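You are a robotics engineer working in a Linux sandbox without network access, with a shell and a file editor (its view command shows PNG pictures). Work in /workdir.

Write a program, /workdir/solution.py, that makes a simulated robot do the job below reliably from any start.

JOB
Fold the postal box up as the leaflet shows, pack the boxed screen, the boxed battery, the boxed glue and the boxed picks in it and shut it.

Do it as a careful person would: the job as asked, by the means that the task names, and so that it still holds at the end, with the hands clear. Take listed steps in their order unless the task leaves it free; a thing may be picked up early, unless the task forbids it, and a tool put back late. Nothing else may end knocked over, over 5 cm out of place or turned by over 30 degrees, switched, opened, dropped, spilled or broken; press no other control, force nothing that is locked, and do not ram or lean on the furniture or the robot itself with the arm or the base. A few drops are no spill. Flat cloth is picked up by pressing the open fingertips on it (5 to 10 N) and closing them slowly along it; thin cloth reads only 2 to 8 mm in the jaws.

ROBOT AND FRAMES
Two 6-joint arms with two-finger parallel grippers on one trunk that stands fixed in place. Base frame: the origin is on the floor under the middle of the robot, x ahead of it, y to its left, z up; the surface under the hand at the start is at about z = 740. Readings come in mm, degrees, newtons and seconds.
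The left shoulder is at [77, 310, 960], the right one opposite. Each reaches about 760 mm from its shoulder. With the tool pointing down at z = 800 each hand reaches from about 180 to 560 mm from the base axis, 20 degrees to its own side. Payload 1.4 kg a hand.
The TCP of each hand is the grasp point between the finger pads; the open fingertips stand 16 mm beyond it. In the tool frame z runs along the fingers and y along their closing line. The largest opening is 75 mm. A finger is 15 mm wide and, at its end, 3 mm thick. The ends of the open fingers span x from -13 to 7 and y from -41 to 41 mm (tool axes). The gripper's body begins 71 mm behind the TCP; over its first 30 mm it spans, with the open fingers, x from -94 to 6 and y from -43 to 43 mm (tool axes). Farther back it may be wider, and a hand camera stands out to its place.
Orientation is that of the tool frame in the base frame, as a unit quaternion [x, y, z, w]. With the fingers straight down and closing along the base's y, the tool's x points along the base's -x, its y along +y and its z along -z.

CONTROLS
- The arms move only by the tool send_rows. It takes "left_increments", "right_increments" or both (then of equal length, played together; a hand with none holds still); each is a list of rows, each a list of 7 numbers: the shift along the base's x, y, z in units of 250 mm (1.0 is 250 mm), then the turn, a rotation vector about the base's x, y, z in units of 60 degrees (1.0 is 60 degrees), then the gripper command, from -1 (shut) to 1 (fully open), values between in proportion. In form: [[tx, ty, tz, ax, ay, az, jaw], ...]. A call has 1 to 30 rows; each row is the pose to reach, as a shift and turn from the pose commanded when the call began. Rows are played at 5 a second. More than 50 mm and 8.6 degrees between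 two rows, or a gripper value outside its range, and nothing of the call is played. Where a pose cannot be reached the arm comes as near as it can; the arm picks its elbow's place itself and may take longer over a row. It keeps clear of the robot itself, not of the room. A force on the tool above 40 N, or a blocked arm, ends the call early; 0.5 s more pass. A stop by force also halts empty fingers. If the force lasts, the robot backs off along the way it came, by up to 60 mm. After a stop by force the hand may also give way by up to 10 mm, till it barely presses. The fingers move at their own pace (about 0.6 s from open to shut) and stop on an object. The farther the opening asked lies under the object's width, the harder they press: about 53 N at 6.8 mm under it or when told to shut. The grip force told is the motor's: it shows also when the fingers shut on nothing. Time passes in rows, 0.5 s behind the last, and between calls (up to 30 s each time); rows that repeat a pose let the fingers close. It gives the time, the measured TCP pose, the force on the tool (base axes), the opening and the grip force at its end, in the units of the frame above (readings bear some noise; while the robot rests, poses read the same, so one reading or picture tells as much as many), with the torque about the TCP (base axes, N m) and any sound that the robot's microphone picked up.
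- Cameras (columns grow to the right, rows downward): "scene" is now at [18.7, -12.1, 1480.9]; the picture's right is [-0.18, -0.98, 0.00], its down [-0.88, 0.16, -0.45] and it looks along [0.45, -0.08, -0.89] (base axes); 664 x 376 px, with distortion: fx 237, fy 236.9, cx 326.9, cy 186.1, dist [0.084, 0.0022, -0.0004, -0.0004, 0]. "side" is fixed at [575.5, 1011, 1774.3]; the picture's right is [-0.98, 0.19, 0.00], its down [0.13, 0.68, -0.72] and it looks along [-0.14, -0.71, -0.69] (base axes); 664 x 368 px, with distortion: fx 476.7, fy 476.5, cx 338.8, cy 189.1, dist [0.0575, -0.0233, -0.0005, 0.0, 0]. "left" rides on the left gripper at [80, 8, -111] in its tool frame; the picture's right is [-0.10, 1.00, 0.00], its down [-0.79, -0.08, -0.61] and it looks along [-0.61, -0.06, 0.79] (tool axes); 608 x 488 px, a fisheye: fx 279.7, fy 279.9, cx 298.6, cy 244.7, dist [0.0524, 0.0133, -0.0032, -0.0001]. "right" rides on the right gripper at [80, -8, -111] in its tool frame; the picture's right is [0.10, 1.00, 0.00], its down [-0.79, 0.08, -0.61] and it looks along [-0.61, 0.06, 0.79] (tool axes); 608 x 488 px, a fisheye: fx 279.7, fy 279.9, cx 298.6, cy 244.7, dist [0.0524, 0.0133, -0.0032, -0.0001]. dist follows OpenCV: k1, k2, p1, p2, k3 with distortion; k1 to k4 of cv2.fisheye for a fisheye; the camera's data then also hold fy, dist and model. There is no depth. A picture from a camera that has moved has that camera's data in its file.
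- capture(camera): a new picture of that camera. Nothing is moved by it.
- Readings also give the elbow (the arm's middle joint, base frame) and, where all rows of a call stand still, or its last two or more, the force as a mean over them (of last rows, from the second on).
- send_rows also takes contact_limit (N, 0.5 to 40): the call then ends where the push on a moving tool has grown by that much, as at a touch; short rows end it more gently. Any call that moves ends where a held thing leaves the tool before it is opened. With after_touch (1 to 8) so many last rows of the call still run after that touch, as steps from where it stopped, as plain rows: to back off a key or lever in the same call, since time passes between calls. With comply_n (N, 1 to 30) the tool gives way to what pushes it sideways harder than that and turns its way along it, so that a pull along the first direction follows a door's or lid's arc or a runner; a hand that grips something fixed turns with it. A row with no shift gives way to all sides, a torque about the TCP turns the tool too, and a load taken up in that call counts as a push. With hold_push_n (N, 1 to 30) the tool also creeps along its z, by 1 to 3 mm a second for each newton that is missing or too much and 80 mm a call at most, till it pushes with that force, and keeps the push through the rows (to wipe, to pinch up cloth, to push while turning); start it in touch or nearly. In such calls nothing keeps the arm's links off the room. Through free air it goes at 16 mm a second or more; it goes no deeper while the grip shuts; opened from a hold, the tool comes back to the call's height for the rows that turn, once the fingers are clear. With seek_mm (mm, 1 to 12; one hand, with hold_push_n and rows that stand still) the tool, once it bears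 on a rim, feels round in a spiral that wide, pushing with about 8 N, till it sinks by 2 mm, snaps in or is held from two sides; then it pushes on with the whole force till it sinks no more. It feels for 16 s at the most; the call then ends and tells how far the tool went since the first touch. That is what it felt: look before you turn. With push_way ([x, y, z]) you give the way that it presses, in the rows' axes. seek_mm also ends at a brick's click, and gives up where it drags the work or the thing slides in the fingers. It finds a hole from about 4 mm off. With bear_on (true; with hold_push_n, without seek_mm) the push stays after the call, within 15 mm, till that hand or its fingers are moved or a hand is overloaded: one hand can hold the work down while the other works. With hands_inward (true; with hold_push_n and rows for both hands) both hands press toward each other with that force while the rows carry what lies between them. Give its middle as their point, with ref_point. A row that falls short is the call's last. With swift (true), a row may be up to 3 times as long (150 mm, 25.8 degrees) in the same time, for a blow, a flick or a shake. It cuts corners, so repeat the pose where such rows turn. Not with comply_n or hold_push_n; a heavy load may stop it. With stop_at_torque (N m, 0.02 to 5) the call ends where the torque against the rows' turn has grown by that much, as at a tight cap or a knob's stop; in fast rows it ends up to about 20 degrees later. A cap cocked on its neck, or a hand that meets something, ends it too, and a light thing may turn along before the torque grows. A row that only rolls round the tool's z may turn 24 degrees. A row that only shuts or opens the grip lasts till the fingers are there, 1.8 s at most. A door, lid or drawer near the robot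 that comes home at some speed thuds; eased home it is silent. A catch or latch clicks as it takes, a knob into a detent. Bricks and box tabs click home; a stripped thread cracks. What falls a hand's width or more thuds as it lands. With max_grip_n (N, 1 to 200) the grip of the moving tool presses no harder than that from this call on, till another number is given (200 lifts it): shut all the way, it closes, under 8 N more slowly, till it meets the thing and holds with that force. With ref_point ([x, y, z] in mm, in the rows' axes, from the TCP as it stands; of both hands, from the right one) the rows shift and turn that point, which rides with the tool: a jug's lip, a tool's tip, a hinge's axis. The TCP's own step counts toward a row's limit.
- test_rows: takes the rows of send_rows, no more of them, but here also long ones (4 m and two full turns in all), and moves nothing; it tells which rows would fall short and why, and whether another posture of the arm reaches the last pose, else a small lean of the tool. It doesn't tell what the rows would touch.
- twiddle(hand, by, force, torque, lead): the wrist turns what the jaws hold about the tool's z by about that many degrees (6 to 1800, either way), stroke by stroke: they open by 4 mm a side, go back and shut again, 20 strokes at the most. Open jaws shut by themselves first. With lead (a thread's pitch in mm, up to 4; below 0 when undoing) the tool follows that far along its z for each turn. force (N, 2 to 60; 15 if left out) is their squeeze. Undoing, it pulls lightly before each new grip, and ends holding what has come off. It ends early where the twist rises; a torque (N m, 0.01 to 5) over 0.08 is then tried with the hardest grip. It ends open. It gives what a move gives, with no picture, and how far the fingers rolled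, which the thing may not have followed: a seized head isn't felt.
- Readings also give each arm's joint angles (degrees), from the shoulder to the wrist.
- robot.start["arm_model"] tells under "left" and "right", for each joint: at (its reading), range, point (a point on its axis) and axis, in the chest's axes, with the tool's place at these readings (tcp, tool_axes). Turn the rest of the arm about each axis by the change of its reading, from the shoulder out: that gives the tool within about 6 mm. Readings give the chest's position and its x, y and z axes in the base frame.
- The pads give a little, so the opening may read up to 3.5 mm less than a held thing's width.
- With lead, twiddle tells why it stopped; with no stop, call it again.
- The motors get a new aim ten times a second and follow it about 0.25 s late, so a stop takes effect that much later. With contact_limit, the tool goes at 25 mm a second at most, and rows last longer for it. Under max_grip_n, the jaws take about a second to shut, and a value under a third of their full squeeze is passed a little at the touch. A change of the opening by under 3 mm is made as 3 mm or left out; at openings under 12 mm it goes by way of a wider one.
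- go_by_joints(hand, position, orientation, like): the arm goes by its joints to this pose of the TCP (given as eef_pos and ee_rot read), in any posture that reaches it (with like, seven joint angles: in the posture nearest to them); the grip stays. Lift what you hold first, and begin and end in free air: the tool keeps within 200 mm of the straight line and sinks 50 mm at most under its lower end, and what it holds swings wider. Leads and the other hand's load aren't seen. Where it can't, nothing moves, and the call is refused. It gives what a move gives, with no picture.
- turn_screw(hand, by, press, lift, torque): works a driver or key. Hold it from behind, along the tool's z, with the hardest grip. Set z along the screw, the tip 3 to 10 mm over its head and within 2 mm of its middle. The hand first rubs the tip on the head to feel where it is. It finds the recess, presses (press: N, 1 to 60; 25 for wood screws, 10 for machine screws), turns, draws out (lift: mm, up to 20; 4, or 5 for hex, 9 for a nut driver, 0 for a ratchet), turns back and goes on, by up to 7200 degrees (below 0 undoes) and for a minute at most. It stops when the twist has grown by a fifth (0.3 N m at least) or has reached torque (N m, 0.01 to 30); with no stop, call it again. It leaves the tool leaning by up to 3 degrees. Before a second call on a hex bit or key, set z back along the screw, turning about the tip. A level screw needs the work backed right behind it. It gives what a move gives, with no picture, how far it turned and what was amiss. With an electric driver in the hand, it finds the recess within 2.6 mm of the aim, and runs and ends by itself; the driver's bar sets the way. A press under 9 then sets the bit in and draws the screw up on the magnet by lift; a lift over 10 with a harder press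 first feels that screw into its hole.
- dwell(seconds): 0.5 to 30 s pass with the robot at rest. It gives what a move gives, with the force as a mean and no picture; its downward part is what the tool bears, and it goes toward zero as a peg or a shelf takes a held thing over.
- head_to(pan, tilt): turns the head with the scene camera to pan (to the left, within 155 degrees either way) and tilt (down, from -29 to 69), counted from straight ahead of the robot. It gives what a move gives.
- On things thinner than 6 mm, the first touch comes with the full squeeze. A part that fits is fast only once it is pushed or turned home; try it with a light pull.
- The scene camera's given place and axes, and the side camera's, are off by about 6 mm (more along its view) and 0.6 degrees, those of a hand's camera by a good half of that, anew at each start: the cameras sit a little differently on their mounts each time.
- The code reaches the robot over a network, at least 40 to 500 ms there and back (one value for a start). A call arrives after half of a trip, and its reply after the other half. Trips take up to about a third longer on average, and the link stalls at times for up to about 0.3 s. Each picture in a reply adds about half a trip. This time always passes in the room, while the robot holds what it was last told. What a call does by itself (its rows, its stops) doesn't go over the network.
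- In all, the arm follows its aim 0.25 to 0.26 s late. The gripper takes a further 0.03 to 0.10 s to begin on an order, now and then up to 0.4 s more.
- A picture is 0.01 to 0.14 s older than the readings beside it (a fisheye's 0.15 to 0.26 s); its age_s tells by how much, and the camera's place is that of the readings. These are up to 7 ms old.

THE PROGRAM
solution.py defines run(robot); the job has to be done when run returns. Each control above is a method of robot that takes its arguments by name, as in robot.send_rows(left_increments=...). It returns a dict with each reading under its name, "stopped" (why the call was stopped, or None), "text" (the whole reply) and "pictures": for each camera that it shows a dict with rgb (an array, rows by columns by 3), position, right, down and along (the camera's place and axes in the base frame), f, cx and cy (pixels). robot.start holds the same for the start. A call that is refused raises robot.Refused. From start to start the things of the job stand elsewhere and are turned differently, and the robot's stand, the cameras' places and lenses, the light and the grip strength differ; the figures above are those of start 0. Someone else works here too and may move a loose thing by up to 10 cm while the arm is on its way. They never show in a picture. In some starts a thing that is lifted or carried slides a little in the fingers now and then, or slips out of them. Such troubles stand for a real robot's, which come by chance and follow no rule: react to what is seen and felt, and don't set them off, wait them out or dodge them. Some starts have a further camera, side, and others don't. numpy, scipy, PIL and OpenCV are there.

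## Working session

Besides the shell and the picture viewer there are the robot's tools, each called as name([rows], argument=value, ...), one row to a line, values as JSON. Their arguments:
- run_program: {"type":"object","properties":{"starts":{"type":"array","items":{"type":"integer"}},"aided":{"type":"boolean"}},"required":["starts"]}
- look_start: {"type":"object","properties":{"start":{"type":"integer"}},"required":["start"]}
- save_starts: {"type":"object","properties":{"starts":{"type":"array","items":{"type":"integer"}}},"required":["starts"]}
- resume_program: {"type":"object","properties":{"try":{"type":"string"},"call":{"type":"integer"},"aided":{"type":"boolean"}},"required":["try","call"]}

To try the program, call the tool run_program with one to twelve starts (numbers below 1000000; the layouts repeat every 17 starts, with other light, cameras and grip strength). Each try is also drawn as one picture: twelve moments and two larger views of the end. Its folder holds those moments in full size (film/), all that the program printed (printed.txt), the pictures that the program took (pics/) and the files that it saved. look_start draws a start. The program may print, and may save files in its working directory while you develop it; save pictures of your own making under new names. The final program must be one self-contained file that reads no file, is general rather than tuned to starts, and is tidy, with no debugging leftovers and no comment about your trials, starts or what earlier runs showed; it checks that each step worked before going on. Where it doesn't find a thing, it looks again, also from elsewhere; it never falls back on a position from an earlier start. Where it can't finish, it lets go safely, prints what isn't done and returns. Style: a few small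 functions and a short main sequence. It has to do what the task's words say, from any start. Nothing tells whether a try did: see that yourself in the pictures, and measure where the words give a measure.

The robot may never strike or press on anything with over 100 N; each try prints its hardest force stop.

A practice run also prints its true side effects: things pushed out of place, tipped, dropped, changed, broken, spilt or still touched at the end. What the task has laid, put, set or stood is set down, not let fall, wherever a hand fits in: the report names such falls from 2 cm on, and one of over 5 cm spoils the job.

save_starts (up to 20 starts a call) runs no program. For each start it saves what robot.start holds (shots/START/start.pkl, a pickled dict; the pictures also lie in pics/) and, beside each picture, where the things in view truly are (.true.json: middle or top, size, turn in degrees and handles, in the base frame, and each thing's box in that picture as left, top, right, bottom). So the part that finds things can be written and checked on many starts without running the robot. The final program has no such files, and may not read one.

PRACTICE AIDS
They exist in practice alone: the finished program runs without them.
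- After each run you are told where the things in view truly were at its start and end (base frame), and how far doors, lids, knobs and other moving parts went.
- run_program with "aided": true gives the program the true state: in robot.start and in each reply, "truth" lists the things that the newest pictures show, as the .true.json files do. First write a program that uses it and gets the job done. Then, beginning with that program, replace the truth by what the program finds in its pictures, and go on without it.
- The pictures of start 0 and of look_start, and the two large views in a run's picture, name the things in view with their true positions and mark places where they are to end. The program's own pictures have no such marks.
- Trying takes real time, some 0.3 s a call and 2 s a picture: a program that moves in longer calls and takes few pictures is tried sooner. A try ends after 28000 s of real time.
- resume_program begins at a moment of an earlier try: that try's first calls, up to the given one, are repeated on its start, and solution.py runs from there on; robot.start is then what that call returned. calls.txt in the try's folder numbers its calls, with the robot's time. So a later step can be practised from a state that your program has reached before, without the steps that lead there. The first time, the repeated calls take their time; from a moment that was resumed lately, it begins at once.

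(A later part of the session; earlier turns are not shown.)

```bash
cd /workdir/dev && cat p_kin.py d_dev.py full.py e35.py build.py hist.py lg sm vw.py off.py
```

```text
import collections
import contextlib
import copy
import functools
import itertools
import re

import numpy as np
import cv2
from scipy.optimize import least_squares
from scipy.spatial.transform import Rotation

# ---------------------------------------------------------------- geometry

X, Y, Z = np.eye(3)
DOWN = np.diag([-1.0, 1.0, -1.0])
HANDS = ('left', 'right')
TABLE = 740.0


def vec(*a):
    return np.array(a, float)


def unit(v):
    return v / np.linalg.norm(v)


def sin(a):
    return np.sin(np.radians(a))


def cos(a):
    return np.cos(np.radians(a))


def angle(y, x):
    return np.degrees(np.arctan2(y, x))


def wrap(a):
    return (a + 180) % 360 - 180


def rot(v):
    """Rotation matrix of a rotation vector in degrees."""
    return cv2.Rodrigues(np.radians(np.asarray(v, float)))[0]


def rotvec(R):
    return Rotation.from_matrix(R).as_rotvec(degrees=True)


class Chain:
    """Forward and inverse kinematics of one arm, from the robot's own arm model."""
    JOINTS = [0, 1, 3, 4, 5, 6]
    HOME = vec(0, 0, 90, 90, 90, 0)

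    def __init__(self, start, hand):
        m = start['arm_model'][hand]
        C, o = np.array(start['chest axes']).T, np.array(start['chest position'])
        self.at = np.array(m['at'])[self.JOINTS]
        self.limits = np.array(m['range'])[self.JOINTS]
        self.points = np.array(m['point'])[self.JOINTS] @ C.T + o
        self.axes = np.array([unit(C @ m['axis'][j]) for j in self.JOINTS])
        self.tcp = C @ m['tcp'] + o
        self.tool = rot(rotvec(C @ np.array(m['tool_axes']).T))
        self.tcp, self.tool, self.points, self.axes = self.forward(self.HOME)
        self.at = self.HOME

    def forward(self, q):
        R, t, points, axes = np.eye(3), np.zeros(3), [], []
        for a, c, d in zip(self.axes, self.points, q - self.at):
            points.append(R @ c + t)
            axes.append(R @ a)
            Q = rot(a * d)
            t, R = t + R @ (c - Q @ c), R @ Q
        return R @ self.tcp + t, R @ self.tool, np.array(points), np.array(axes)

    def inverse(self, p, R):
        """Joint angles of the elbow-up posture, or None out of reach."""
        base, shoulder, elbow, wrist, bend = self.points[:5]
        knot = vec(wrist[0], wrist[1], bend[2])
        w = p + R @ self.tool.T @ (knot - self.tcp) - base
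        azimuth = angle(w[1], w[0])
        R = rot(-Z * azimuth) @ R
        pitch = angle(-R[2, 2], R[0, 2])
        side = np.degrees(np.arcsin(np.clip(R[1, 2], -1, 1)))
        rest = (rot(Y * (pitch - 90)) @ rot(X * side) @ DOWN).T @ R
        link = wrist[2] - bend[2]
        r = np.hypot(w[0], w[1]) - link * cos(pitch) - (shoulder - base)[0]
        z = w[2] + link * sin(pitch) - (shoulder - base)[2]
        upper, fore = (elbow - shoulder)[2], np.hypot(*(wrist - elbow)[[0, 2]])
        c = (r * r + z * z - upper ** 2 - fore ** 2) / (2 * upper * fore)
        if abs(c) > 0.985:
            return None
        knee = np.degrees(np.arccos(c))
        lift = angle(r, z) - angle(fore * sin(knee), upper + fore * c)
        knee += angle(*(wrist - elbow)[[2, 0]])
        signs = np.sign([self.axes[0, 2], 1, 1, 1, self.axes[4, 0], -self.axes[5, 2]])
        turn = vec(azimuth, lift, knee - 90, pitch - lift - knee, side, angle(rest[1, 0], rest[0, 0]))
        return self.HOME + signs * turn


# ================================================================ development harness
import sys, pickle, base64, traceback, time
np.set_printoptions(precision=1, suppress=True, linewidth=220)
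SHORT = {'back wall': 'B', 'lid': 'L', 'right lid wing': 'Wr', 'left lid wing': 'Wl', 'right back ear': 'EBr', 'left back ear': 'EBl', 'lid flap': 'FL',
         'right side': 'Sr', 'left side': 'Sl', 'front wall': 'F', 'right front ear': 'EFr', 'left front ear': 'EFl', 'wall top': 'T', 'inner wall': 'I'}

class Tap:
    """Counts and logs the calls."""
    def __init__(self, robot, n=0):
        self.r, self.n, self.start, self.Refused = robot, n, robot.start, robot.Refused
        self.views = []; self.truth = None; self.last = robot.start
    def __getattr__(self, name):
        def call(**kw):
            rep = getattr(self.r, name)(**kw); self.n += 1
            if name == 'capture': self.truth = rep.get('truth')
            elif name != 'test_rows':
                self.last = rep
                if rep.get('stopped'): print(f'   [{self.n}] stopped:', rep['stopped'][:40] if 'as was asked' in rep['stopped'] else rep['stopped'][:250])
                for k in rep:
                    if k not in self.start and k not in ('truth', 'taken') and 'joints allow' not in k and 'mean force' not in k: print(f'   [{self.n}]', k, str(rep[k])[:250])
            return rep
        return call

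def truth_line(truth):
    if not truth: return ''
    a = {SHORT[t['name'][11:]]: t['now'] for t in truth if 'now' in t}
    b = [f"box {t['centre']} {t['yaw']:.0f} t{t['tilt']:.0f}" for t in truth if t['name'] == 'postal box']
    return ' '.join(b) + ' ' + ' '.join(f'{k}={a[k]:.0f}' for k in sorted(a) if abs(a[k]) > 0.6)

_look = Rig.look
def look(self, arm=None):
    v = _look(self, arm)
    if isinstance(self.robot, Tap):
        ok, buf = cv2.imencode('.png', v.rgb)
        self.robot.views.append(dict(n=self.robot.n, hand=arm.hand if arm else None, png=buf.tobytes(), data={k: x for k, x in v.data.items() if k != 'rgb'},
                                 place=v.place, axes=v.axes, truth=self.robot.truth, read=self.robot.last and {k: x for k, x in self.robot.last.items() if k not in ('pictures', 'truth', 'text')},
                                 errors=[a.errors for a in self.arms] + [self.scene_errors]))
    return v
Rig.look = look

def snap(rig, tag, *arms, side=False):
    """Pictures for the log, with the truth."""
    seen = {}
    if side:
        try: rig.robot.capture(camera='side'); seen.update({t['name']: t for t in rig.robot.truth or []})
        except rig.robot.Refused: pass
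    for a in arms or [None]:
        rig.look(a); seen.update({t['name']: t for t in rig.robot.truth or []})
    print(f'[{rig.robot.n}] {tag}:', truth_line(list(seen.values())))
    return seen

def mark(rig, name, state, text=''):
    robot = rig.robot; rig.robot = None
    open(f'ck_{name}.pkl', 'wb').write(pickle.dumps((robot.n, freeze(state))))
    rig.robot = robot
    print(f'[{robot.n}] == {name} {text}', flush=True)

def freeze(o, memo=None):
    memo = {} if memo is None else memo
    if id(o) in memo: return memo[id(o)]
    if type(o).__name__ in ('Rig', 'Arm', 'Chain', 'Job', 'Box', 'Packer'):
        d = memo[id(o)] = {'__cls__': type(o).__name__}
        d.update({k: freeze(v, memo) for k, v in o.__dict__.items()}); return d
    if type(o).__name__ == 'View': return None
    if type(o).__name__ == 'Step': return {'__step__': tuple(o)}
    if type(o).__name__ == 'Item': return '@' + o.name
    if isinstance(o, (list, tuple)): return type(o)(freeze(v, memo) for v in o)
    if isinstance(o, dict): return {freeze(k): freeze(v, memo) for k, v in o.items()}
    return o

def thaw(o, memo=None):
    memo = {} if memo is None else memo
    if id(o) in memo: return memo[id(o)]
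    if isinstance(o, dict) and '__step__' in o: return Step(*o['__step__'])
    if isinstance(o, dict) and '__cls__' in o:
        x = memo[id(o)] = object.__new__(globals()[o['__cls__']])
        x.__dict__.update({k: thaw(v, memo) for k, v in o.items() if k != '__cls__'}); return x
    if isinstance(o, str) and o[:1] == '@': return next(i for i in ITEMS if i.name == o[1:])
    if isinstance(o, (list, tuple)): return type(o)(thaw(v, memo) for v in o)
    if isinstance(o, dict): return {thaw(k): thaw(v, memo) for k, v in o.items()}
    return o

def run(robot):
    old = sys.stdout; sys.stdout = open('log.txt', 'w')
    n, state = (0, None) if not CHECKPOINT else pickle.loads(base64.b64decode(CHECKPOINT))
    tap = Tap(robot, n)
    try:
        main(tap, thaw(state))
    except Exception:
        traceback.print_exc(file=sys.stdout)
    finally:
        sys.stdout.close(); sys.stdout = old
        pickle.dump(tap.views, open('views.pkl', 'wb'))

def _box(lo, hi, n=(5, 5, 3)):
    return np.stack(np.meshgrid(*[np.linspace(a, b, k) for a, b, k in zip(lo, hi, n)]), -1).reshape(-1, 3)
def hand_cloud(opening):
    f = [(x, s * (opening / 2 + t), -d) for d, t, x0 in ((0, 1.5, -5), (20, 6, -22), (40, 16, -39), (62, 28, -57)) for x in (x0, (x0 + 6) / 2, 6) for s in (-1, 1)]
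    f = np.array(f, float); f[:, 1] = f[:, 1].clip(-55, 55)
    return np.vstack([f, _box((-94, -50, -117), (6, 50, -87), (7, 7, 3)), _box((-79, -35, -215), (-9, 35, -117), (4, 4, 6)), _box((68, -22, -148), (105, 22, -112), (3, 3, 3)), _box((6, -8, -130), (70, 8, -115), (4, 2, 2))])
def arm_cloud(arm, p, R, opening):
    """p, R: motor TCP pose."""
    q = arm.chain.inverse(p, R)
    if q is None: return p[None], -99
    pts = arm.chain.forward(q)[2]
    fore = pts[2] + np.linspace(0.3, 1, 6)[:, None] * (pts[3] - pts[2])
    fore = (fore[:, None] + 35 * np.vstack([np.eye(3), -np.eye(3)])).reshape(-1, 3)
    return np.vstack([hand_cloud(opening) @ R.T + p + R @ TIP, fore]), np.minimum(q - arm.chain.limits[:, 0], arm.chain.limits[:, 1] - q).min()
_play = Rig.play
def play(self, tracks, options):
    from scipy.spatial import cKDTree
    worst = [999, 999, 999]
    n = len(next(iter(tracks.values())))
    for k in sorted({*range(0, n, 2), n - 1}):
        cl = []
        for a in self.arms:
            c, m = arm_cloud(a, *(a.motor_pose(*tracks[a][k][:2]) if a in tracks else a.aim), a.opening); cl.append(c)
            if a in tracks:
                d = np.maximum(c - [150, 999, 855], [0, -999, 770] - c).clip(0)
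                worst[1], worst[2] = min(worst[1], np.linalg.norm(d, axis=1).min()), min(worst[2], m)
        worst[0] = min(worst[0], cKDTree(cl[0]).query(cl[1])[0].min())
    if worst[0] < 35 or worst[1] < 20 or worst[2] < 2.5: print(f'   [{self.robot.n + 1}] TIGHT hands {worst[0]:.0f} platform {worst[1]:.0f} joints {worst[2]:.0f}')
    return _play(self, tracks, options)
Rig.play = play


def local_names(box):
    n, f = ('r', 'l') if box.side > 0 else ('l', 'r')
    d = {'B': 'back', 'L': 'lid', 'FL': 'flap', 'F': 'front', 'T': 'top', 'I': 'inner'}
    for k, name in (('S', 'side'), ('EF', 'front ear'), ('EB', 'back ear'), ('W', 'wing')):
        d[k + n], d[k + f] = 'near ' + name, 'far ' + name
    return d
def true_angles(box, truth):
    names = local_names(box)
    return {names[SHORT[t['name'][11:]]]: t['now'] for t in truth or [] if 'now' in t}
def abbr(n): return ''.join(w[0] for w in n.split()).upper() if ' ' in n else n
def true_box(truth):
    return ' '.join(f"{t['centre'][0]:.0f},{t['centre'][1]:.0f},{t['centre'][2]:.0f} {t['yaw']:.0f} t{t['tilt']:.0f}" for t in truth or [] if t['name'] == 'postal box')
def report(job, view, box, share, choices=()):
    t = true_angles(box, job.rig.robot.truth)
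    job.rig.robot.views[-1].update(prior=freeze(job.box), choices=choices, white=getattr(view.arm, 'white', None))
    asked = {n for c in choices for n in c[0]}
    print(f'[{job.rig.robot.n}] look {view.arm.hand[0] if view.arm else 'S'} {box.origin[:2]} {box.turn:.1f} q{share:.2f} | {true_box(job.rig.robot.truth)} |',
          ' '.join(f"{abbr(n)} {a:.0f}/{t[n]:.0f}" if n in t else f'{abbr(n)} {a:.0f}' for n, a in box.angles.items() if n in asked or abs(a - t.get(n, a)) > 7))
NOTES = True
def note(job, arm, text, cams=None):
    t = {}; last = job.rig.robot.last
    if not NOTES: return log(f'  . [{job.rig.robot.n}] {text}: tip {job.tip(arm)} F {job.box.axes.T @ arm.force} w {arm.width:.1f}')
    for a in cams or [arm]:
        job.rig.look(a); t.update(true_angles(job.box, job.rig.robot.truth))
    print(f'[{job.rig.robot.n}] {text}: tip {job.tip(arm)} F {job.box.axes.T @ arm.force} w {arm.width:.1f} g {last[arm.hand + "_finger_force"]:.0f} | {true_box(job.rig.robot.truth)} |',
          ' '.join(f'{abbr(n)} {a:.0f}' for n, a in t.items() if abs(a) > 0.6))

def log(*a): print(*a, flush=True)
def report_item(packer, tag, item, miss, spot):
    t = [t for t in packer.rig.robot.truth or [] if t['name'] == 'boxed ' + item.name]
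    if spot is None and tag == 'scan': return
    print(f'[{packer.rig.robot.n}] {tag} {item.name} miss {miss:.1f} {spot} |', t and f"{t[0]['centre']} {wrap(2 * (t[0]['yaw'] + 90)) / 2} t{t[0]['tilt']}")
NOTES = False
def main(robot, state):
    if state:
        first, job, packer = state; rig = job.rig; rig.robot = robot
    else:
        rig = Rig(robot); first = 0
        job = Job(rig, find_blank(rig)); packer = Packer(job)
    if not state: packer.centre()
    for k, (name, *step) in list(enumerate(plan(job, packer)))[first:]:
        mark(rig, f'{k}', (k, job, packer), name)
        if k == globals().get('UNTIL'): return
        perform(job, *step)
    for arm in rig.arms:
        job.park(arm)
    print('DONE', robot.last['t'])
NOTES = True
def main(robot, state):
    if state:
        first, job, packer = state; rig = job.rig; rig.robot = robot
    else:
        rig = Rig(robot); first = 0
        job = Job(rig, find_blank(rig)); packer = Packer(job)
    if not state: packer.centre()
    for k, (name, *step) in list(enumerate(plan(job, packer)))[first:]:
        mark(rig, f'{k}', (k, job, packer), name)
        if k == globals().get('UNTIL'): return
        perform(job, *step)
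    for arm in rig.arms:
        job.park(arm)
    print('DONE', robot.last['t'])
#!/usr/bin/env python3
"""build.py exp.py [run_dir checkpoint_name] -> ../solution.py"""
import sys, base64, pickle, os
os.chdir('/workdir/dev')
parts = [p for p in open('PARTS').read().split()]
src = ''.join(open(p).read() for p in parts) + open('d_dev.py').read() + '\n' + open(sys.argv[1]).read()
ck = ''
if len(sys.argv) > 2:
    raw = open(f'/workdir/runs/{sys.argv[2]}/ck_{sys.argv[3]}.pkl', 'rb').read()
    ck = base64.b64encode(raw).decode(); print('resume try', sys.argv[2], 'call', pickle.loads(raw)[0])
src += f'\nCHECKPOINT = {ck!r}\n'
compile(src, 'solution.py', 'exec')
open('/workdir/solution.py', 'w').write(src)
open('/workdir/dev/lib.py', 'w').write(''.join(open(p).read() for p in parts) + open('d_dev.py').read())
"""hist.py run names...: true angles over the pictures, when they change"""
import sys, pickle
from lib import SHORT
V = pickle.load(open(f'/workdir/runs/{sys.argv[1]}/views.pkl', 'rb'))
for name in sys.argv[2:]:
    last, out = None, []
    for e in V:
        for t in e['truth'] or []:
            if 'now' in t and SHORT[t['name'][11:]] == name and (last is None or abs(t['now'] - last) > 1.2):
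                last = t['now']; out.append(f"{e['n']}:{last:.0f}")
    print(name, *out)
#!/bin/bash
cd /workdir/runs; d=${1:-$(ls -dt * | head -1)}; echo $d; grep -v 'the force on the tool changed by' $d/log.txt | grep -v '^blank\|^ \[\|^    [~^]\|^Traceback\|in run$\|main(tap' | cut -c1-${W:-220}
#!/bin/bash
# calls per step, halts, slips
cd /workdir/runs; for d in ${1}_*; do echo -n "$d: "; grep '== ' $d/log.txt | sed 's/\[\([0-9]*\)\] == \([0-9]*\).*/\2 \1/' | awk '{if(NR>1) printf "%s:%d ", k, $2-n; k=$1; n=$2} END {print k": @"n}'; grep 'HALT\|slipped\|^DONE\|^<run\|Error' $d/log.txt | uniq -c | cut -c1-${W:-170} | head -${N:-6}; done
#!/usr/bin/env python3
"""vw.py run cols scale [crop x0,y0,x1,y1|-] n1 n2 ... : pictures by call number (ranges a-b)"""
import sys, pickle, cv2, numpy as np, os, glob
run = sys.argv[1]
if run == '.': run = os.path.basename(max(glob.glob('/workdir/runs/*'), key=os.path.getmtime))
cols, sc, crop = int(sys.argv[2]), float(sys.argv[3]), sys.argv[4]
V = pickle.load(open(f'/workdir/runs/{run}/views.pkl', 'rb')); ims = []
for a in sys.argv[5:]:
    only = None
    if a[0] in 'slr': only, a = a[0], a[1:]
    lo, hi = (list(map(int, a.split('-'))) * 2)[:2]
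    for e in V:
        if lo <= e['n'] <= hi and (not only or (e['hand'] or 's')[0] == only):
            im = cv2.imdecode(np.frombuffer(e['png'], np.uint8), 1)[:, :, ::-1]
            if crop != '-': x0, y0, x1, y1 = map(int, crop.split(',')); im = im[y0:y1, x0:x1]
            s = sc
            if crop == '-' and not e['hand']: im = im[40:290, 180:490]; s = sc * 1.95
            im = cv2.resize(np.ascontiguousarray(im), None, fx=s, fy=s, interpolation=cv2.INTER_CUBIC if s > 1 else cv2.INTER_AREA)
            cv2.putText(im, f"{e['n']} {e['hand'] or ''}", (4, 16), 0, 0.55, (0, 0, 255), 2); ims.append(im)
H = max(i.shape[0] for i in ims); W = max(i.shape[1] for i in ims)
m = np.zeros((H*((len(ims)+cols-1)//cols), W*cols, 3), np.uint8)
for k, i in enumerate(ims): m[(k//cols)*H:(k//cols)*H+i.shape[0], (k%cols)*W:(k%cols)*W+i.shape[1]] = i
cv2.imwrite('/tmp/a.png', m); print(len(ims), m.shape)
from lib import *
import lib
def load(run):
    s = int(run.split('start')[1].split('_')[0]) % 17
    st = pickle.load(open(f'/workdir/shots/{s}/start.pkl', 'rb'))
    class R: start = st
    rig = Rig(R); out = []
    for e in pickle.load(open(f'/workdir/runs/{run}/views.pkl', 'rb')):
        if e['read']: rig.take(e['read'])
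        rig.left.errors, rig.right.errors, rig.scene_errors = [np.r_[x, np.zeros(5)] if len(x) == 16 else x for x in e['errors']]
        pic = dict(e['data'], rgb=cv2.imdecode(np.frombuffer(e['png'], np.uint8), 1))
        v = View(pic, rig, getattr(rig, e['hand']) if e['hand'] else None); v.n = e['n']; v.truth = e['truth']; v.prior = thaw(e.get('prior')); v.choices = e.get('choices'); v.white = e.get('white')
        out.append(v)
    return rig, out
def tile(ims, cols, path='/tmp/a.png'):
    H = max(i.shape[0] for i in ims); W = max(i.shape[1] for i in ims)
    m = np.zeros((H*((len(ims)+cols-1)//cols), W*cols, 3), np.uint8)
    for k, i in enumerate(ims): m[(k//cols)*H:(k//cols)*H+i.shape[0], (k%cols)*W:(k%cols)*W+i.shape[1]] = i
    cv2.imwrite(path, m[:, :, ::-1])
def overlay(v, box, sc=1.0):
    im = cv2.resize(np.ascontiguousarray(v.rgb), None, fx=sc, fy=sc, interpolation=cv2.INTER_CUBIC)
    P = box.placed(box.edges(v.place))[0]
    for u in v.project(P): cv2.circle(im, tuple(np.round(((u + .5) * sc - .5) * 16).astype(int).tolist()), 14, (255, 0, 0), -1, cv2.LINE_AA, 4)
    cv2.putText(im, str(v.n), (4, 16), 0, 0.55, (255, 0, 0), 2)
    return im
```

```bash
cd /workdir/dev && W=230 ./lg 064_start23 | sed -n '/== 8/,$p' | head -70; ./py hist.py 064_start23 Wl Wr L B
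```

```text
[271] == 8 fold the far wing
[274] look l [390.7 -32.6] -0.3 q0.96 | 400,-38,741 -1 t0 | FW 0/0
  . [276] landed: tip [110.  237.1  -1.9] F [-2.8 -0.2 25.1] w 58.5
  . [277] closed: tip [110.2 237.   -2.3] F [ 1.8  0.2 24.4] w 53.2
  . [278] roll 19 w 53.2: tip [101.6 237.    6.3] F [ 2.6 -0.6 23. ] w 50.4
  . [280] landed: tip [109.3 236.6  -1.7] F [ 2.3 -0.8 23.7] w 58.8
  . [281] closed: tip [108.1 236.8  -1.7] F [ 1.7  0.  22.9] w 54.9
  . [282] roll 33 w 54.9: tip [ 94.3 235.9  10.6] F [ 8.  -1.5 13.8] w 45.9
[286] look l [391.2 -32.5] 0.0 q0.98 | 400,-37,741 -1 t0 | FW 18/26
  . [292] pushed: tip [ 34.4 236.7  17.8] F [3.5 1.1 3. ] w 75.0
[298] look l [390.8 -32. ] 0.1 q0.97 | 401,-37,741 -1 t0 | FW 84/85
[298] == 9 fold the near wing
[300] look l [391. -32.] 0.1 q0.96 | 401,-37,741 -1 t0 | NW 0/0
  . [302] landed: tip [-122.6  239.1    1.3] F [ 3.6 -0.6 25.5] w 58.2
  . [303] closed: tip [-122.7  239.1    1.3] F [-1.4  1.2 25. ] w 47.9
  . [304] roll 19 w 47.9: tip [-114.7  238.4    8.7] F [ 3.1  0.2 25.7] w 41.4
  . [306] landed: tip [-128.2  238.1    2.3] F [-1.5 -0.3 22.7] w 53.8
  . [307] closed: tip [-124.7  238.6    2.1] F [-0.3 -1.  20.6] w 44.5
  . [308] roll 33 w 44.5: tip [-114.4  237.7   13. ] F [ 2.9  1.5 28.6] w 40.9
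[312] look l [390.3 -30.1] 1.5 q1.04 | 399,-36,741 0 t0 | NW 13/16
  . [318] pushed: tip [-30.7 234.4  21.8] F [-1.2  0.5  4.6] w 75.0
[324] look l [389.2 -30.7] 1.3 q0.93 | 399,-36,741 1 t0 | NW 83/84
  . [329] pushed: tip [-27.7 236.3  17.9] F [-0.6  0.2 -0.1] w 74.5
[335] look l [389.4 -30.5] 1.3 q0.93 | 399,-36,741 1 t0 | NW 65/65
  . [341] pushed: tip [-35.2 239.6  10. ] F [ 0.9 -1.7  3.6] w 75.0
[347] look l [389.5 -30.6] 1.3 q0.93 | 399,-36,741 1 t0 | NW 65/65
  . [353] pushed: tip [-35.9 239.4  10.4] F [-0.3 -0.3  0.4] w 74.8
[359] look l [390.  -30.3] 1.4 q0.93 | 399,-36,741 1 t0 | NW 66/66
  . [365] pushed: tip [-36.6 239.8  10. ] F [-0.2 -0.4  3.9] w 75.0
[371] look l [389.6 -30.9] 1.3 q0.93 | 399,-36,741 1 t0 | NW 67/66
  File "solution.py", line 1699, in main
    perform(job, *step)
  File "solution.py", line 1526, in perform
    raise Halt(trouble)
<run_path>.Halt: it does not come out right
Wl 5:0 312:16 324:84 335:65
Wr 3:0 286:26 298:85
L 5:-0 260:3 271:-0
B 5:-0 274:4 312:5 359:6
```

```bash
cd /workdir/dev && for s in 18 19 22 26 24 30 31; do echo "-- $s"; W=200 ./lg 064_start$s | sed -n '/== 8/,/== 10/p' | grep -v 'roll\|landed\|closed' | head -22; done
```

```text
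-- 18
[276] == 8 fold the far wing
[279] look r [395.6  32.6] 0.1 q0.91 | 392,31,741 180 t0 | FW 0/0
[291] look r [399.5  31.9] 0.0 q0.98 | 395,30,741 180 t0 | FW 18/20
  . [297] pushed: tip [ 32.8 234.5  17.4] F [0.9 0.2 4. ] w 74.9
[303] look r [399.   31.9] 0.0 q0.94 | 395,30,741 180 t0 | FW 85/86
[303] == 9 fold the near wing
[305] look r [399.3  31.9] -0.1 q0.94 | 395,30,741 180 t0 | NW 0/0
[317] look r [395.9  30.5] -0.9 q1.06 | 390,30,741 179 t0 | NW 4/2
  . [323] pushed: tip [-23.4 236.5  21.5] F [-1.   0.3  0.2] w 74.9
[329] look r [393.7  32.1] -0.4 q0.94 | 390,30,741 179 t0 | NW 2/2
[341] look r [389.6  30.7] -1.1 q0.97 | 385,29,741 179 t0 | NW 18/21
  . [347] pushed: tip [-30.5 234.4  20.9] F [-2.4 -0.4  4.1] w 74.9
[353] look r [388.9  30.8] -0.9 q0.91 | 385,29,741 179 t0 | NW 83/84
[353] == 10 fold the flap
-- 19
[281] == 8 fold the far wing
[284] look r [391.9  32.3] 0.5 q0.94 | 394,29,741 -180 t0 | FW 0/0
[296] look r [395.5  30.7] 0.6 q0.98 | 397,29,741 -179 t0 | FW 6/3
  . [302] pushed: tip [ 32.3 235.9  17.6] F [ 2.1 -0.6  3.3] w 75.0
[308] look r [396.4  30.4] -0.1 q0.94 | 398,28,741 180 t0 | FW 87/88
[308] == 9 fold the near wing
[310] look r [397.2  30.3] -0.1 q0.94 | 398,28,741 180 t0 | NW 0/0
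[322] look r [392.8  29.1] -0.7 q0.96 | 393,28,741 179 t0 | NW 18/21
  . [328] pushed: tip [-29.5 233.6  21.8] F [-2.1  0.4  3.9] w 75.0
[334] look r [392.1  29.6] -0.6 q0.94 | 393,28,741 179 t0 | NW 84/85
[334] == 10 fold the flap
-- 22
[287] == 8 fold the far wing
[290] look r [393.1  30.9] -0.1 q0.96 | 388,36,741 -179 t0 | FW 0/0
[302] look r [395.3  30.4] -0.1 q1.07 | 390,36,741 -179 t0 | FBE 76/84 FW 19/22
  . [308] pushed: tip [ 35.  236.4  18.1] F [2.8 0.3 3.4] w 75.0
[314] look r [394.6  30.8] -0.1 q0.98 | 390,36,741 -179 t0 | FBE 77/84 FW 84/85
[314] == 9 fold the near wing
[316] look r [395.2  30.8] -0.1 q0.98 | 390,36,741 -179 t0 | NW 0/0
[328] look r [391.5  29.8] -0.9 q0.95 | 385,35,741 -180 t0 | NW 17/14
  . [334] pushed: tip [-29.6 235.1  19.5] F [-1.1 -0.3  4.3] w 74.8
[340] look r [390.6  30.3] -0.8 q0.91 | 385,35,741 -180 t0 | NW 85/86
[340] == 10 fold the flap
-- 26
[277] == 8 fold the far wing
[280] look l [396.8 -31.4] -2.2 q0.85 | 393,-27,741 -2 t0 | NBE 75/-40 FW 0/0
[292] look l [398.2 -30.2] -1.8 q0.94 | 393,-27,741 -1 t0 | NBE 75/-40 FW 5/1
  . [298] pushed: tip [ 30.7 235.5  17.4] F [3.2 1.4 3.6] w 74.9
[304] look l [399.2 -28.8] -0.1 q0.87 | 396,-25,741 1 t0 | NBE 75/-40 FW 85/86
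[304] == 9 fold the near wing
[306] look l [400.  -28.6] 0.0 q0.89 | 396,-25,741 1 t0 | NBE 75/-40 NW 3/0
centre from [400.  -28.6   0. ] off [-7.   0.6 -0. ] shifts [-7.   0.6 -7.   0.6]
[311] slide right way [-11.3   1. ] lag [ 5.1 -5.6  0. ] F [ 4.1  2.9 11.2] left way [-11.3   1. ] lag [1.  3.2 0.8] F [ 7.   1.1 17.5]
[312] slide right way [-11.3   1. ] lag [ 3.7 -4.9 -0.1] F [ 4.6  4.6 11.6] left way [-11.3   1. ] lag [0.9 3.1 0.9] F [ 5.2 -0.5 13.9]
[313] slide right way [-11.3   1. ] lag [ 3.4 -4.3 -0.1] F [3.7 6.8 9.8] left way [-11.3   1. ] lag [1.  2.8 0.8] F [ 6.  -0.3 15.2]
[317] look r [389.9 -29.8] -0.2 q0.93 | 389,-28,741 1 t0 | 
[320] look l [392.2 -32. ] -0.1 q0.88 | 389,-28,741 1 t0 | NBE 75/-40 NW 3/0
[332] look l [392.8 -31.4] 0.1 q0.93 | 389,-28,741 1 t0 | NBE 75/-40 NW 16/20
  . [338] pushed: tip [-28.8 232.7  21. ] F [-1.1  0.6  3.6] w 74.9
[344] look l [391.7 -31.7] -0.0 q0.87 | 389,-28,741 1 t0 | NBE 75/-40 NW 84/84
[344] == 10 fold the flap
-- 24
[278] == 8 fold the far wing
[281] look l [391.9 -34. ] -2.2 q0.95 | 387,-34,741 -2 t0 | FW 0/0
[293] look l [396.7 -33.5] -2.0 q1.05 | 390,-34,741 -2 t0 | FW 18/19
  . [299] pushed: tip [ 31.9 235.7  17.1] F [ 2.7 -1.1  4.6] w 75.1
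[305] look l [395.4 -33.8] -2.2 q0.97 | 391,-34,741 -2 t0 | FW 86/86
[305] == 9 fold the near wing
[307] look l [395.8 -33.6] -2.1 q0.97 | 391,-34,741 -2 t0 | NW 0/0
[319] look l [392.3 -32.1] -1.6 q0.96 | 387,-34,741 -2 t0 | NW 18/20
  . [325] pushed: tip [-30.2 234.9  21. ] F [-2.4 -0.7  3.8] w 74.8
[331] look l [392.9 -33. ] -1.8 q0.94 | 387,-34,741 -2 t0 | NW 83/84
  . [336] pushed: tip [-26.9 235.7  17.7] F [0.1 0.  0.2] w 75.1
[342] look l [392.9 -33.5] -1.7 q0.95 | 388,-34,741 -2 t0 | NW 65/65
  . [348] pushed: tip [-33.2 238.6   9.8] F [-0.2  0.6  2.7] w 75.1
[354] look l [392.9 -33.8] -1.6 q0.95 | 388,-35,741 -1 t0 | NW 68/68
  . [360] pushed: tip [-34.3 238.3   9.5] F [-0.2  0.7  3. ] w 74.5
[366] look l [392.9 -34.6] -1.6 q0.92 | 388,-35,741 -1 t0 | NW 68/68
  . [372] pushed: tip [-34.2 238.7   9.6] F [-0.8  0.3  4.4] w 75.1
[378] look l [393.3 -34.3] -1.5 q0.93 | 388,-35,741 -1 t0 | NW 67/67
  File "solution.py", line 1699, in main
    perform(job, *step)
  File "solution.py", line 1526, in perform
    raise Halt(trouble)
-- 30
[316] == 8 fold the far wing
[319] look l [395.9 -27.8] -0.1 q0.94 | 391,-27,741 0 t0 | FW 0/0
[331] look l [396.2 -27.8] 0.3 q0.94 | 391,-28,741 0 t0 | FW 7/1
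  . [337] pushed: tip [ 30.2 235.5  18.7] F [2.3 0.5 3. ] w 75.0
[343] look l [398.4 -25.4] 1.4 q0.94 | 393,-26,741 2 t0 | FW 85/86
[343] == 9 fold the near wing
[345] look l [399.  -25.2] 1.5 q0.94 | 393,-26,741 2 t0 | NW 0/0
centre from [399.  -25.2   1.5] off [-6.  -2.8 -1.5] shifts [-7.1 -2.8  0.9 -2.7]
[350] slide right way [-11.2  -2.1] lag [ 6.4 -4.1  0.5] F [ 5.7  4.7 12.6] left way [ 1.4 -2.4] lag [ 0.1  2.7 -0. ] F [-1.6 -0.9  6.5]
[351] slide right way [-11.2  -2.1] lag [ 4.7 -3.5  0.2] F [ 3.4  4.9 13.2] left way [ 1.4 -2.4] lag [-0.   2.6  0.2] F [-2.   0.2  8.7]
[352] slide right way [-11.2  -2.1] lag [ 3.  -3.9 -0.4] F [ 0.3  4.9 11.4] left way [ 1.4 -2.4] lag [-0.   2.5  0.1] F [0.1 1.8 9.4]
[356] look r [388.3 -31.4] -0.7 q0.91 | 384,-34,742 -1 t0 | 
[359] look l [389.  -34.8] -0.8 q0.94 | 384,-34,742 -1 t0 | NW 0/0
[371] look l [389.9 -33.7] -0.1 q0.96 | 384,-34,742 0 t0 | NW 16/15
  . [377] pushed: tip [-30.7 233.8  21.5] F [-1.2 -0.   4.8] w 74.9
[383] look l [389.7 -34. ] -0.4 q0.95 | 384,-34,742 0 t0 | NW 83/84
  . [388] pushed: tip [-26.8 236.2  17.6] F [ 0.3 -0.7  0.7] w 75.0
[394] look l [390.4 -33.7] -0.3 q0.94 | 384,-34,742 0 t0 | NW 65/66
  . [400] pushed: tip [-34.1 238.7  10.2] F [-1.  -0.1  2.5] w 74.7
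[406] look l [389.8 -34. ] -0.3 q0.94 | 384,-34,742 0 t0 | NW 67/67
  . [412] pushed: tip [-33.5 238.6  10.7] F [-0.2 -0.4  1.5] w 74.6
[418] look l [389.9 -34. ] -0.4 q0.94 | 384,-34,741 0 t0 | NW 67/68
-- 31
[265] == 8 fold the far wing
[268] look l [393.6 -32.4] -1.2 q0.98 | 401,-34,741 -1 t0 | FW 0/0
[280] look l [396.8 -32.3] -0.1 q0.97 | 404,-35,741 0 t0 | FW 20/24
  . [286] pushed: tip [ 36.4 235.4  18.8] F [2.6 1.3 3.9] w 75.0
[292] look l [396.1 -32.4] -0.1 q0.96 | 404,-35,741 0 t0 | FW 79/81
  . [297] pushed: tip [ 26.5 236.   14.1] F [0.4 1.3 9.9] w 74.8
[303] look l [396.2 -32.5] -0.1 q0.95 | 404,-35,741 0 t0 | FW 93/95
[303] == 9 fold the near wing
[305] look l [396.4 -32.7] -0.1 q0.95 | 404,-35,741 0 t0 | NW 0/0
[317] look l [394.1 -30.4] 1.3 q0.97 | 402,-33,741 1 t0 | NW 21/20
  . [323] pushed: tip [-29.7 234.3  20.6] F [-2.8 -0.9  4.2] w 75.0
[329] look l [394.3 -30.4] 1.2 q0.94 | 402,-33,741 1 t0 | NW 81/84
  . [334] pushed: tip [-27.7 235.7  16.5] F [-0.  -0.3  0.8] w 75.0
[340] look l [394.5 -29.9] 1.3 q0.91 | 402,-33,741 1 t0 | NW 63/66
  . [346] pushed: tip [-31.3 238.4  10.5] F [ 1.8 -0.5  5.6] w 74.8
[352] look l [394.6 -30.1] 1.3 q0.91 | 402,-33,741 1 t0 | NW 65/67
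  . [358] pushed: tip [-31.4 238.4  10.4] F [0.  0.1 4.5] w 74.8
[364] look l [394.2 -30.1] 1.2 q0.89 | 402,-32,741 1 t0 | lid 11/4 NW 64/66
  . [370] pushed: tip [-33.1 238.2  10.5] F [0.7 0.9 2.5] w 74.8
[376] look l [394.5 -29.7] 1.2 q0.91 | 402,-32,741 1 t0 | lid 11/4 NW 65/68
  File "solution.py", line 1699, in main
    perform(job, *step)
```

```bash
cd /workdir/dev && for s in 21 28; do echo "-- $s"; W=220 ./lg 064_start$s | sed -n '/== 3/,$p' | grep -v 'roll\|landed\|closed\|squeezed\|down \|pushed\|TIGHT' | head -60; ./py hist.py 064_start$s EBl EBr B L Sl Sr; done
```

```text
-- 21
[161] == 3 turn the back ears in
[164] look l [389.  -31.8] -0.2 q0.94 | 382,-37,742 -1 t0 | NBE -39/-38 FBE -38/-38
  . [170] gripped: tip [115.8 121.   23.8] F [-2.8 -1.   0. ] w 2.4
  . [171] turned 90: tip [57.4 78.  24.2] F [-1.2  0.5  0.3] w 2.4
  . [172] turned 160: tip [82.5 38.4 24.1] F [0.9 0.1 0.6] w 3.4
  . [176] gripped: tip [-87.3 121.5  25.5] F [ 1.6 -0.8  0.2] w 2.6
  . [177] turned 90: tip [-55.3  77.5  25. ] F [1.2 0.1 0.3] w 2.6
  . [178] turned 160: tip [-85.6  34.6  24.6] F [-0.6  2.  -0.6] w 2.6
[184] look l [389.3 -30.5] -0.1 q0.93 | 382,-37,742 -1 t0 | NBE 84/84 FBE 82/81
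[184] == 4 raise the front wall
[187] look r [387.9 -31.8] -0.2 q0.92 | 382,-37,742 -1 t0 | front 0/0 top 0/-0 inner 0/-0
[199] look r [387.4 -36.4] -0.5 q0.94 | 381,-41,742 -1 t0 | top 6/5 inner 6/8
  . [204] under: tip [ -19.2 -158.1   22.6] F [ 0.9 -3.1  2.8] w 60.0
  . [205] lifted 25: tip [ -20.9 -133.6   75.4] F [ 0.7 -1.4 -3.2] w 60.0
  . [206] lifted 50: tip [ -20.8 -107.3  102.3] F [-0.1 -0.8 -1.5] w 60.0
  . [207] lifted 88: tip [-21.4 -51.5 115.3] F [ 0.6 -1.4 -0.5] w 60.0
[213] look r [388.6 -35.8] -0.3 q0.90 | 382,-42,742 -1 t0 | front 41/40 top 5/7 inner 6/10
[213] == 5 lock the front wall
[215] look r [388.5 -35.2] -0.2 q0.91 | 382,-42,742 -1 t0 | front 40/40 top 6/7 inner 7/10
  . [220] raised: tip [-16.3 -92.   57.6] F [ 1.  -1.5  0.1] w 45.4
   [223] stopped: stopped in row 8 (right hand): the held thing left the tool; the commanded pose is now the measured one
   [223] stopped in row 8 (right hand) the held thing left the tool; the commanded pose is now the measured one
   [230] heard click, click
  . [232] opened: tip [-14.5 -77.1  68.4] F [ 0.  -0.5  0.3] w 30.0
  . [234] ridge: tip [-15.7 -76.7  45.3] F [ 0.1  0.3 28.4] w 0.0
  . [235] off: tip [-14.6 -75.   63.1] F [-0.   0.1 -0.6] w 0.0
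[242] look r [388.5 -35.4] -0.6 q0.97 | 382,-41,742 -1 t0 | front 87/89 top 94/95 inner 85/84
[242] == 6 raise the back wall
[244] look r [388.9 -35.3] -0.5 q0.98 | 382,-41,742 -1 t0 | back 0 lid 0/0
[247] look l [389.5 -37.6] -0.5 q0.96 | 382,-41,742 -1 t0 | flap 0/0
[259] look l [389.5 -35.5] -0.6 q0.92 | 382,-38,742 -1 t0 | flap 18/21
  . [264] under: tip [-20.  303.5  24.9] F [ 1.  10.9 11. ] w 59.8
  . [265] lifted 25: tip [-20.7 242.2 161.6] F [-0.2  0.9 -1.8] w 60.0
  . [266] lifted 50: tip [-20.7 165.5 226.6] F [0.9 1.6 0.4] w 60.0
  . [267] lifted 91: tip [-21.5   4.4 248. ] F [-0.3  0.1 -0.2] w 60.0
[272] look r [389.1 -32.9] -0.5 q0.90 | 382,-38,741 -1 t0 | back 13 lid 0
[275] look l [389.3 -35.2] -0.6 q0.86 | 382,-38,741 -1 t0 | lid 0/10 flap 28/22
  . [280] under: tip [-21.7 290.6  71.7] F [0.5 0.  0.2] w 60.0
  . [281] lifted 25: tip [-20.7 237.3 166.8] F [ 0.3  0.  -1.4] w 60.0
  . [282] lifted 50: tip [-21.2 161.3 227.6] F [ 1.4  1.3 -0.4] w 60.0
  . [283] lifted 91: tip [-22.9   2.1 245. ] F [-1.6  2.  -0.8] w 60.0
[288] look r [389.2 -32.1] -0.5 q0.88 | 382,-38,741 -1 t0 | back 0 lid 20
[291] look l [389.7 -35.1] -0.6 q0.89 | 382,-38,741 -1 t0 | flap 19/22
  . [296] under: tip [-21.9 287.4  77.6] F [ 1.1  0.6 -1.2] w 60.0
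  . [297] lifted 25: tip [-21.2 240.5 165.1] F [ 0.4  0.2 -0.3] w 60.0
  . [298] lifted 50: tip [-20.6 164.7 228.5] F [-0.3  0.1 -0.2] w 60.0
  . [299] lifted 91: tip [-22.6   4.1 247.2] F [-0.2  0.3 -0.8] w 60.0
[304] look r [389.2 -32.5] -0.5 q0.90 | 382,-38,741 -1 t0 | back 3 lid 14
[307] look l [389.  -36.2] -0.8 q0.91 | 382,-38,741 -1 t0 | flap 22/22
  . [312] under: tip [-21.5 288.7  78.5] F [ 1.2  0.9 -0.4] w 60.0
  . [313] lifted 25: tip [-21.  240.  165.4] F [ 0.2  1.  -0.7] w 60.0
  . [314] lifted 50: tip [-20.2 161.5 228.9] F [-0.9 -0.1  0.4] w 60.0
  . [315] lifted 91: tip [-21.5   2.8 245.9] F [1.2 0.1 0.3] w 60.0
[320] look r [389.4 -32.2] -0.5 q0.86 | 383,-38,741 -1 t0 | back 5 lid 13
[323] look l [389.8 -35.3] -0.7 q0.90 | 383,-38,741 -1 t0 | flap 22/22
  . [328] under: tip [-20.8 286.6  82.3] F [ 1.1  1.  -0.7] w 60.0
  . [329] lifted 25: tip [-20.8 239.9 166.6] F [ 1.2  0.1 -0.7] w 60.0
  . [330] lifted 50: tip [-21.8 163.1 227.7] F [-1.1  0.8 -0.5] w 60.0
  . [331] lifted 91: tip [-22.4   3.5 247.7] F [-1.9  1.2 -0.1] w 60.0
[336] look r [389.2 -31.9] -0.5 q0.91 | 383,-37,741 -1 t0 | back 7 lid 11
EBl 3:0 164:-38 184:84
EBr 5:0 164:-38 184:81
B 3:-0 275:5
L 3:0 275:10 291:13
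Sl 5:0 127:18 139:84 242:90
Sr 5:0 88:22 100:86 242:91 272:90
-- 28
[159] == 3 turn the back ears in
[162] look l [393.  -33.6] -3.1 q0.94 | 391,-36,742 -3 t0 | NBE -39/-37 FBE -38/-38
  . [168] gripped: tip [114.9 122.2  24.5] F [-0.8  0.1 -0.6] w 2.5
  . [169] turned 90: tip [55.3 77.1 25.4] F [-1.6  0.5 -2. ] w 2.4
  . [170] turned 160: tip [81.6 37.3 25.4] F [ 1.2 -0.  -0.3] w 2.9
  . [174] gripped: tip [-92.3 123.5  25.2] F [-0.6 -0.3 -0.5] w 2.4
  . [175] turned 90: tip [-55.8  78.2  25.1] F [-2.3  0.4 -0.4] w 2.4
  . [176] turned 160: tip [-86.2  33.5  24.5] F [ 1.  -1.9 -0.2] w 2.5
[182] look l [392.4 -33.2] -3.0 q0.93 | 390,-35,742 -3 t0 | NBE 84/84 FBE 82/82
[182] == 4 raise the front wall
[185] look r [390.4 -33.9] -3.2 q0.91 | 390,-35,742 -3 t0 | front 0/1 top 0/-0 inner 0/-0
[197] look r [390.1 -38.2] -3.2 q0.89 | 390,-39,742 -3 t0 | top 6/10 inner 6
  . [202] under: tip [ -19.  -160.4   24.6] F [  0.9 -10.3  10.6] w 59.8
  . [203] lifted 25: tip [ -20.5 -133.8   75.7] F [ 0.3 -1.6 -2.4] w 60.0
  . [204] lifted 50: tip [ -21.1 -107.4  101.2] F [ 0.  -1.9 -1.7] w 60.0
  . [205] lifted 88: tip [-20.7 -51.6 114.8] F [ 0.1 -1.6  0.5] w 59.8
[211] look r [391.6 -37.7] -3.5 q0.89 | 391,-40,742 -3 t0 | front 43/41 top 5/12 inner 6/4
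[211] == 5 lock the front wall
[213] look r [392.3 -38.1] -3.6 q0.88 | 391,-40,742 -3 t0 | front 41/41 top 6/12 inner 7/4
centre from [392.3 -38.1  -3.6] off [ 0.7 10.1  3.6] shifts [  3.5  10.  -16.   10.6]
[218] slide right way [4.4 9.1] lag [ 3.7  5.  -0.4] F [-3.1 -7.3 13.5] left way [-20.3   8.9] lag [-4.8  0.8  1. ] F [ 7.5  0.2 16.4]
[219] slide right way [4.4 9.1] lag [ 2.9  3.3 -0.6] F [-2.2 -7.2 13.1] left way [-20.3   8.9] lag [-1.7 -0.   0.8] F [ 6.   0.3 14.3]
[220] slide right way [4.4 9.1] lag [ 2.3  2.3 -0.5] F [-3.9 -8.9 13.6] left way [-20.3   8.9] lag [ 0.  -0.7  1. ] F [ 7.8 -0.6 16.7]
[224] look r [391.  -27.2] -0.5 q0.88 | 391,-30,742 0 t0 | top 5/12
[226] look r [391.9 -26.8] -0.5 q0.88 | 391,-30,742 0 t0 | front 42/41 top 5/12 inner 6/4
  . [231] raised: tip [-16.2 -92.8  58. ] F [-0.4 -1.9  0.4] w 45.1
   [241] heard click, click
  . [242] opened: tip [-15.4 -78.5  68.1] F [-0.5 -0.6 -1.2] w 29.9
  . [244] ridge: tip [-15.5 -78.2  46.9] F [ 0.8  0.6 26.1] w 0.0
  . [245] off: tip [-15.9 -76.6  64.6] F [ 1.2 -0.7 -0.5] w 0.0
[250] look r [392.6 -28.3] -1.2 q0.89 | 393,-30,742 -1 t0 | front 87/89 top 94/92 inner 85/88
[250] == 6 raise the back wall
[252] look r [392.5 -28.4] -1.2 q0.97 | 393,-30,742 -1 t0 | back 0 lid 0/-0
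[255] look l [394.3 -29.5] -0.9 q0.92 | 393,-30,742 -1 t0 | flap 0/0
[267] look l [393.8 -27.9] -1.0 q0.89 | 393,-28,742 -1 t0 | flap 18/21
  . [272] under: tip [-19.5 302.8  25.3] F [1.  9.4 9. ] w 59.5
  . [273] lifted 25: tip [-20.9 243.4 161.4] F [ 0.2  1.2 -1.8] w 59.8
  . [274] lifted 50: tip [-21.7 165.6 226.8] F [ 0.5  1.2 -0.4] w 59.6
  . [275] lifted 91: tip [-21.9   5.3 248.3] F [-1.1 -0.9 -0.5] w 59.6
[280] look r [392.2 -26.1] -1.1 q0.93 | 393,-27,741 -1 t0 | back 0 lid 19
[283] look l [394.4 -27.3] -0.9 q0.85 | 393,-27,741 -1 t0 | flap 17/22
  . [288] under: tip [-21.9 289.3  70.9] F [ 0.8  1.5 -0.7] w 59.8
  . [289] lifted 25: tip [-20.1 241.9 164.2] F [-1.2  1.1 -0.6] w 59.9
  . [290] lifted 50: tip [-20.9 166.3 227.8] F [-0.3  0.8 -0.2] w 59.8
  . [291] lifted 91: tip [-21.7   6.1 249.1] F [-0.9  1.2 -1. ] w 59.8
[296] look r [391.5 -24.5] -1.1 q0.94 | 392,-27,741 -1 t0 | back 0 lid 18
[299] look l [393.3 -27. ] -1.0 q0.87 | 392,-27,741 -1 t0 | flap 17/22
  . [304] under: tip [-21.6 290.5  68.9] F [ 1.5  1.8 -1. ] w 60.2
  . [305] lifted 25: tip [-20.5 241.6 163.9] F [ 0.2  1.1 -1.1] w 60.4
  . [306] lifted 50: tip [-21.2 165.7 227.1] F [ 0.3  0.3 -1.1] w 60.4
  . [307] lifted 91: tip [-21.9   7.  247.1] F [-0.8 -0.   0.2] w 60.2
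[312] look r [391.  -24.4] -1.0 q0.94 | 392,-26,741 -1 t0 | back 5 lid 13
[315] look l [393.5 -27. ] -0.9 q0.91 | 392,-26,741 -1 t0 | flap 22/22
  . [320] under: tip [-20.8 288.   80.1] F [ 0.8 -0.1 -1.1] w 60.4
  . [321] lifted 25: tip [-20.2 240.  166.1] F [-0.1  0.4 -1.1] w 60.4
  . [322] lifted 50: tip [-21.4 163.1 228.6] F [ 0.4  1.8 -0.2] w 60.4
  . [323] lifted 91: tip [-22.1   3.  245.9] F [-1.1  0.7 -0.2] w 60.4
[328] look r [391.3 -24.2] -1.2 q0.97 | 392,-26,741 -1 t0 | back 8 lid 10
[331] look l [393.4 -25.6] -1.0 q0.88 | 392,-26,741 -1 t0 | flap 22/22
  . [336] under: tip [-23.  286.8  82.3] F [ 0.4  0.6 -0.3] w 60.1
EBl 5:0 162:-37 182:84
EBr 7:0 162:-38 182:82
B 5:-0 283:5
L 5:0 283:11 315:13
Sl 5:0 125:19 137:83 250:89
Sr 9:0 99:20 111:86 250:89
```

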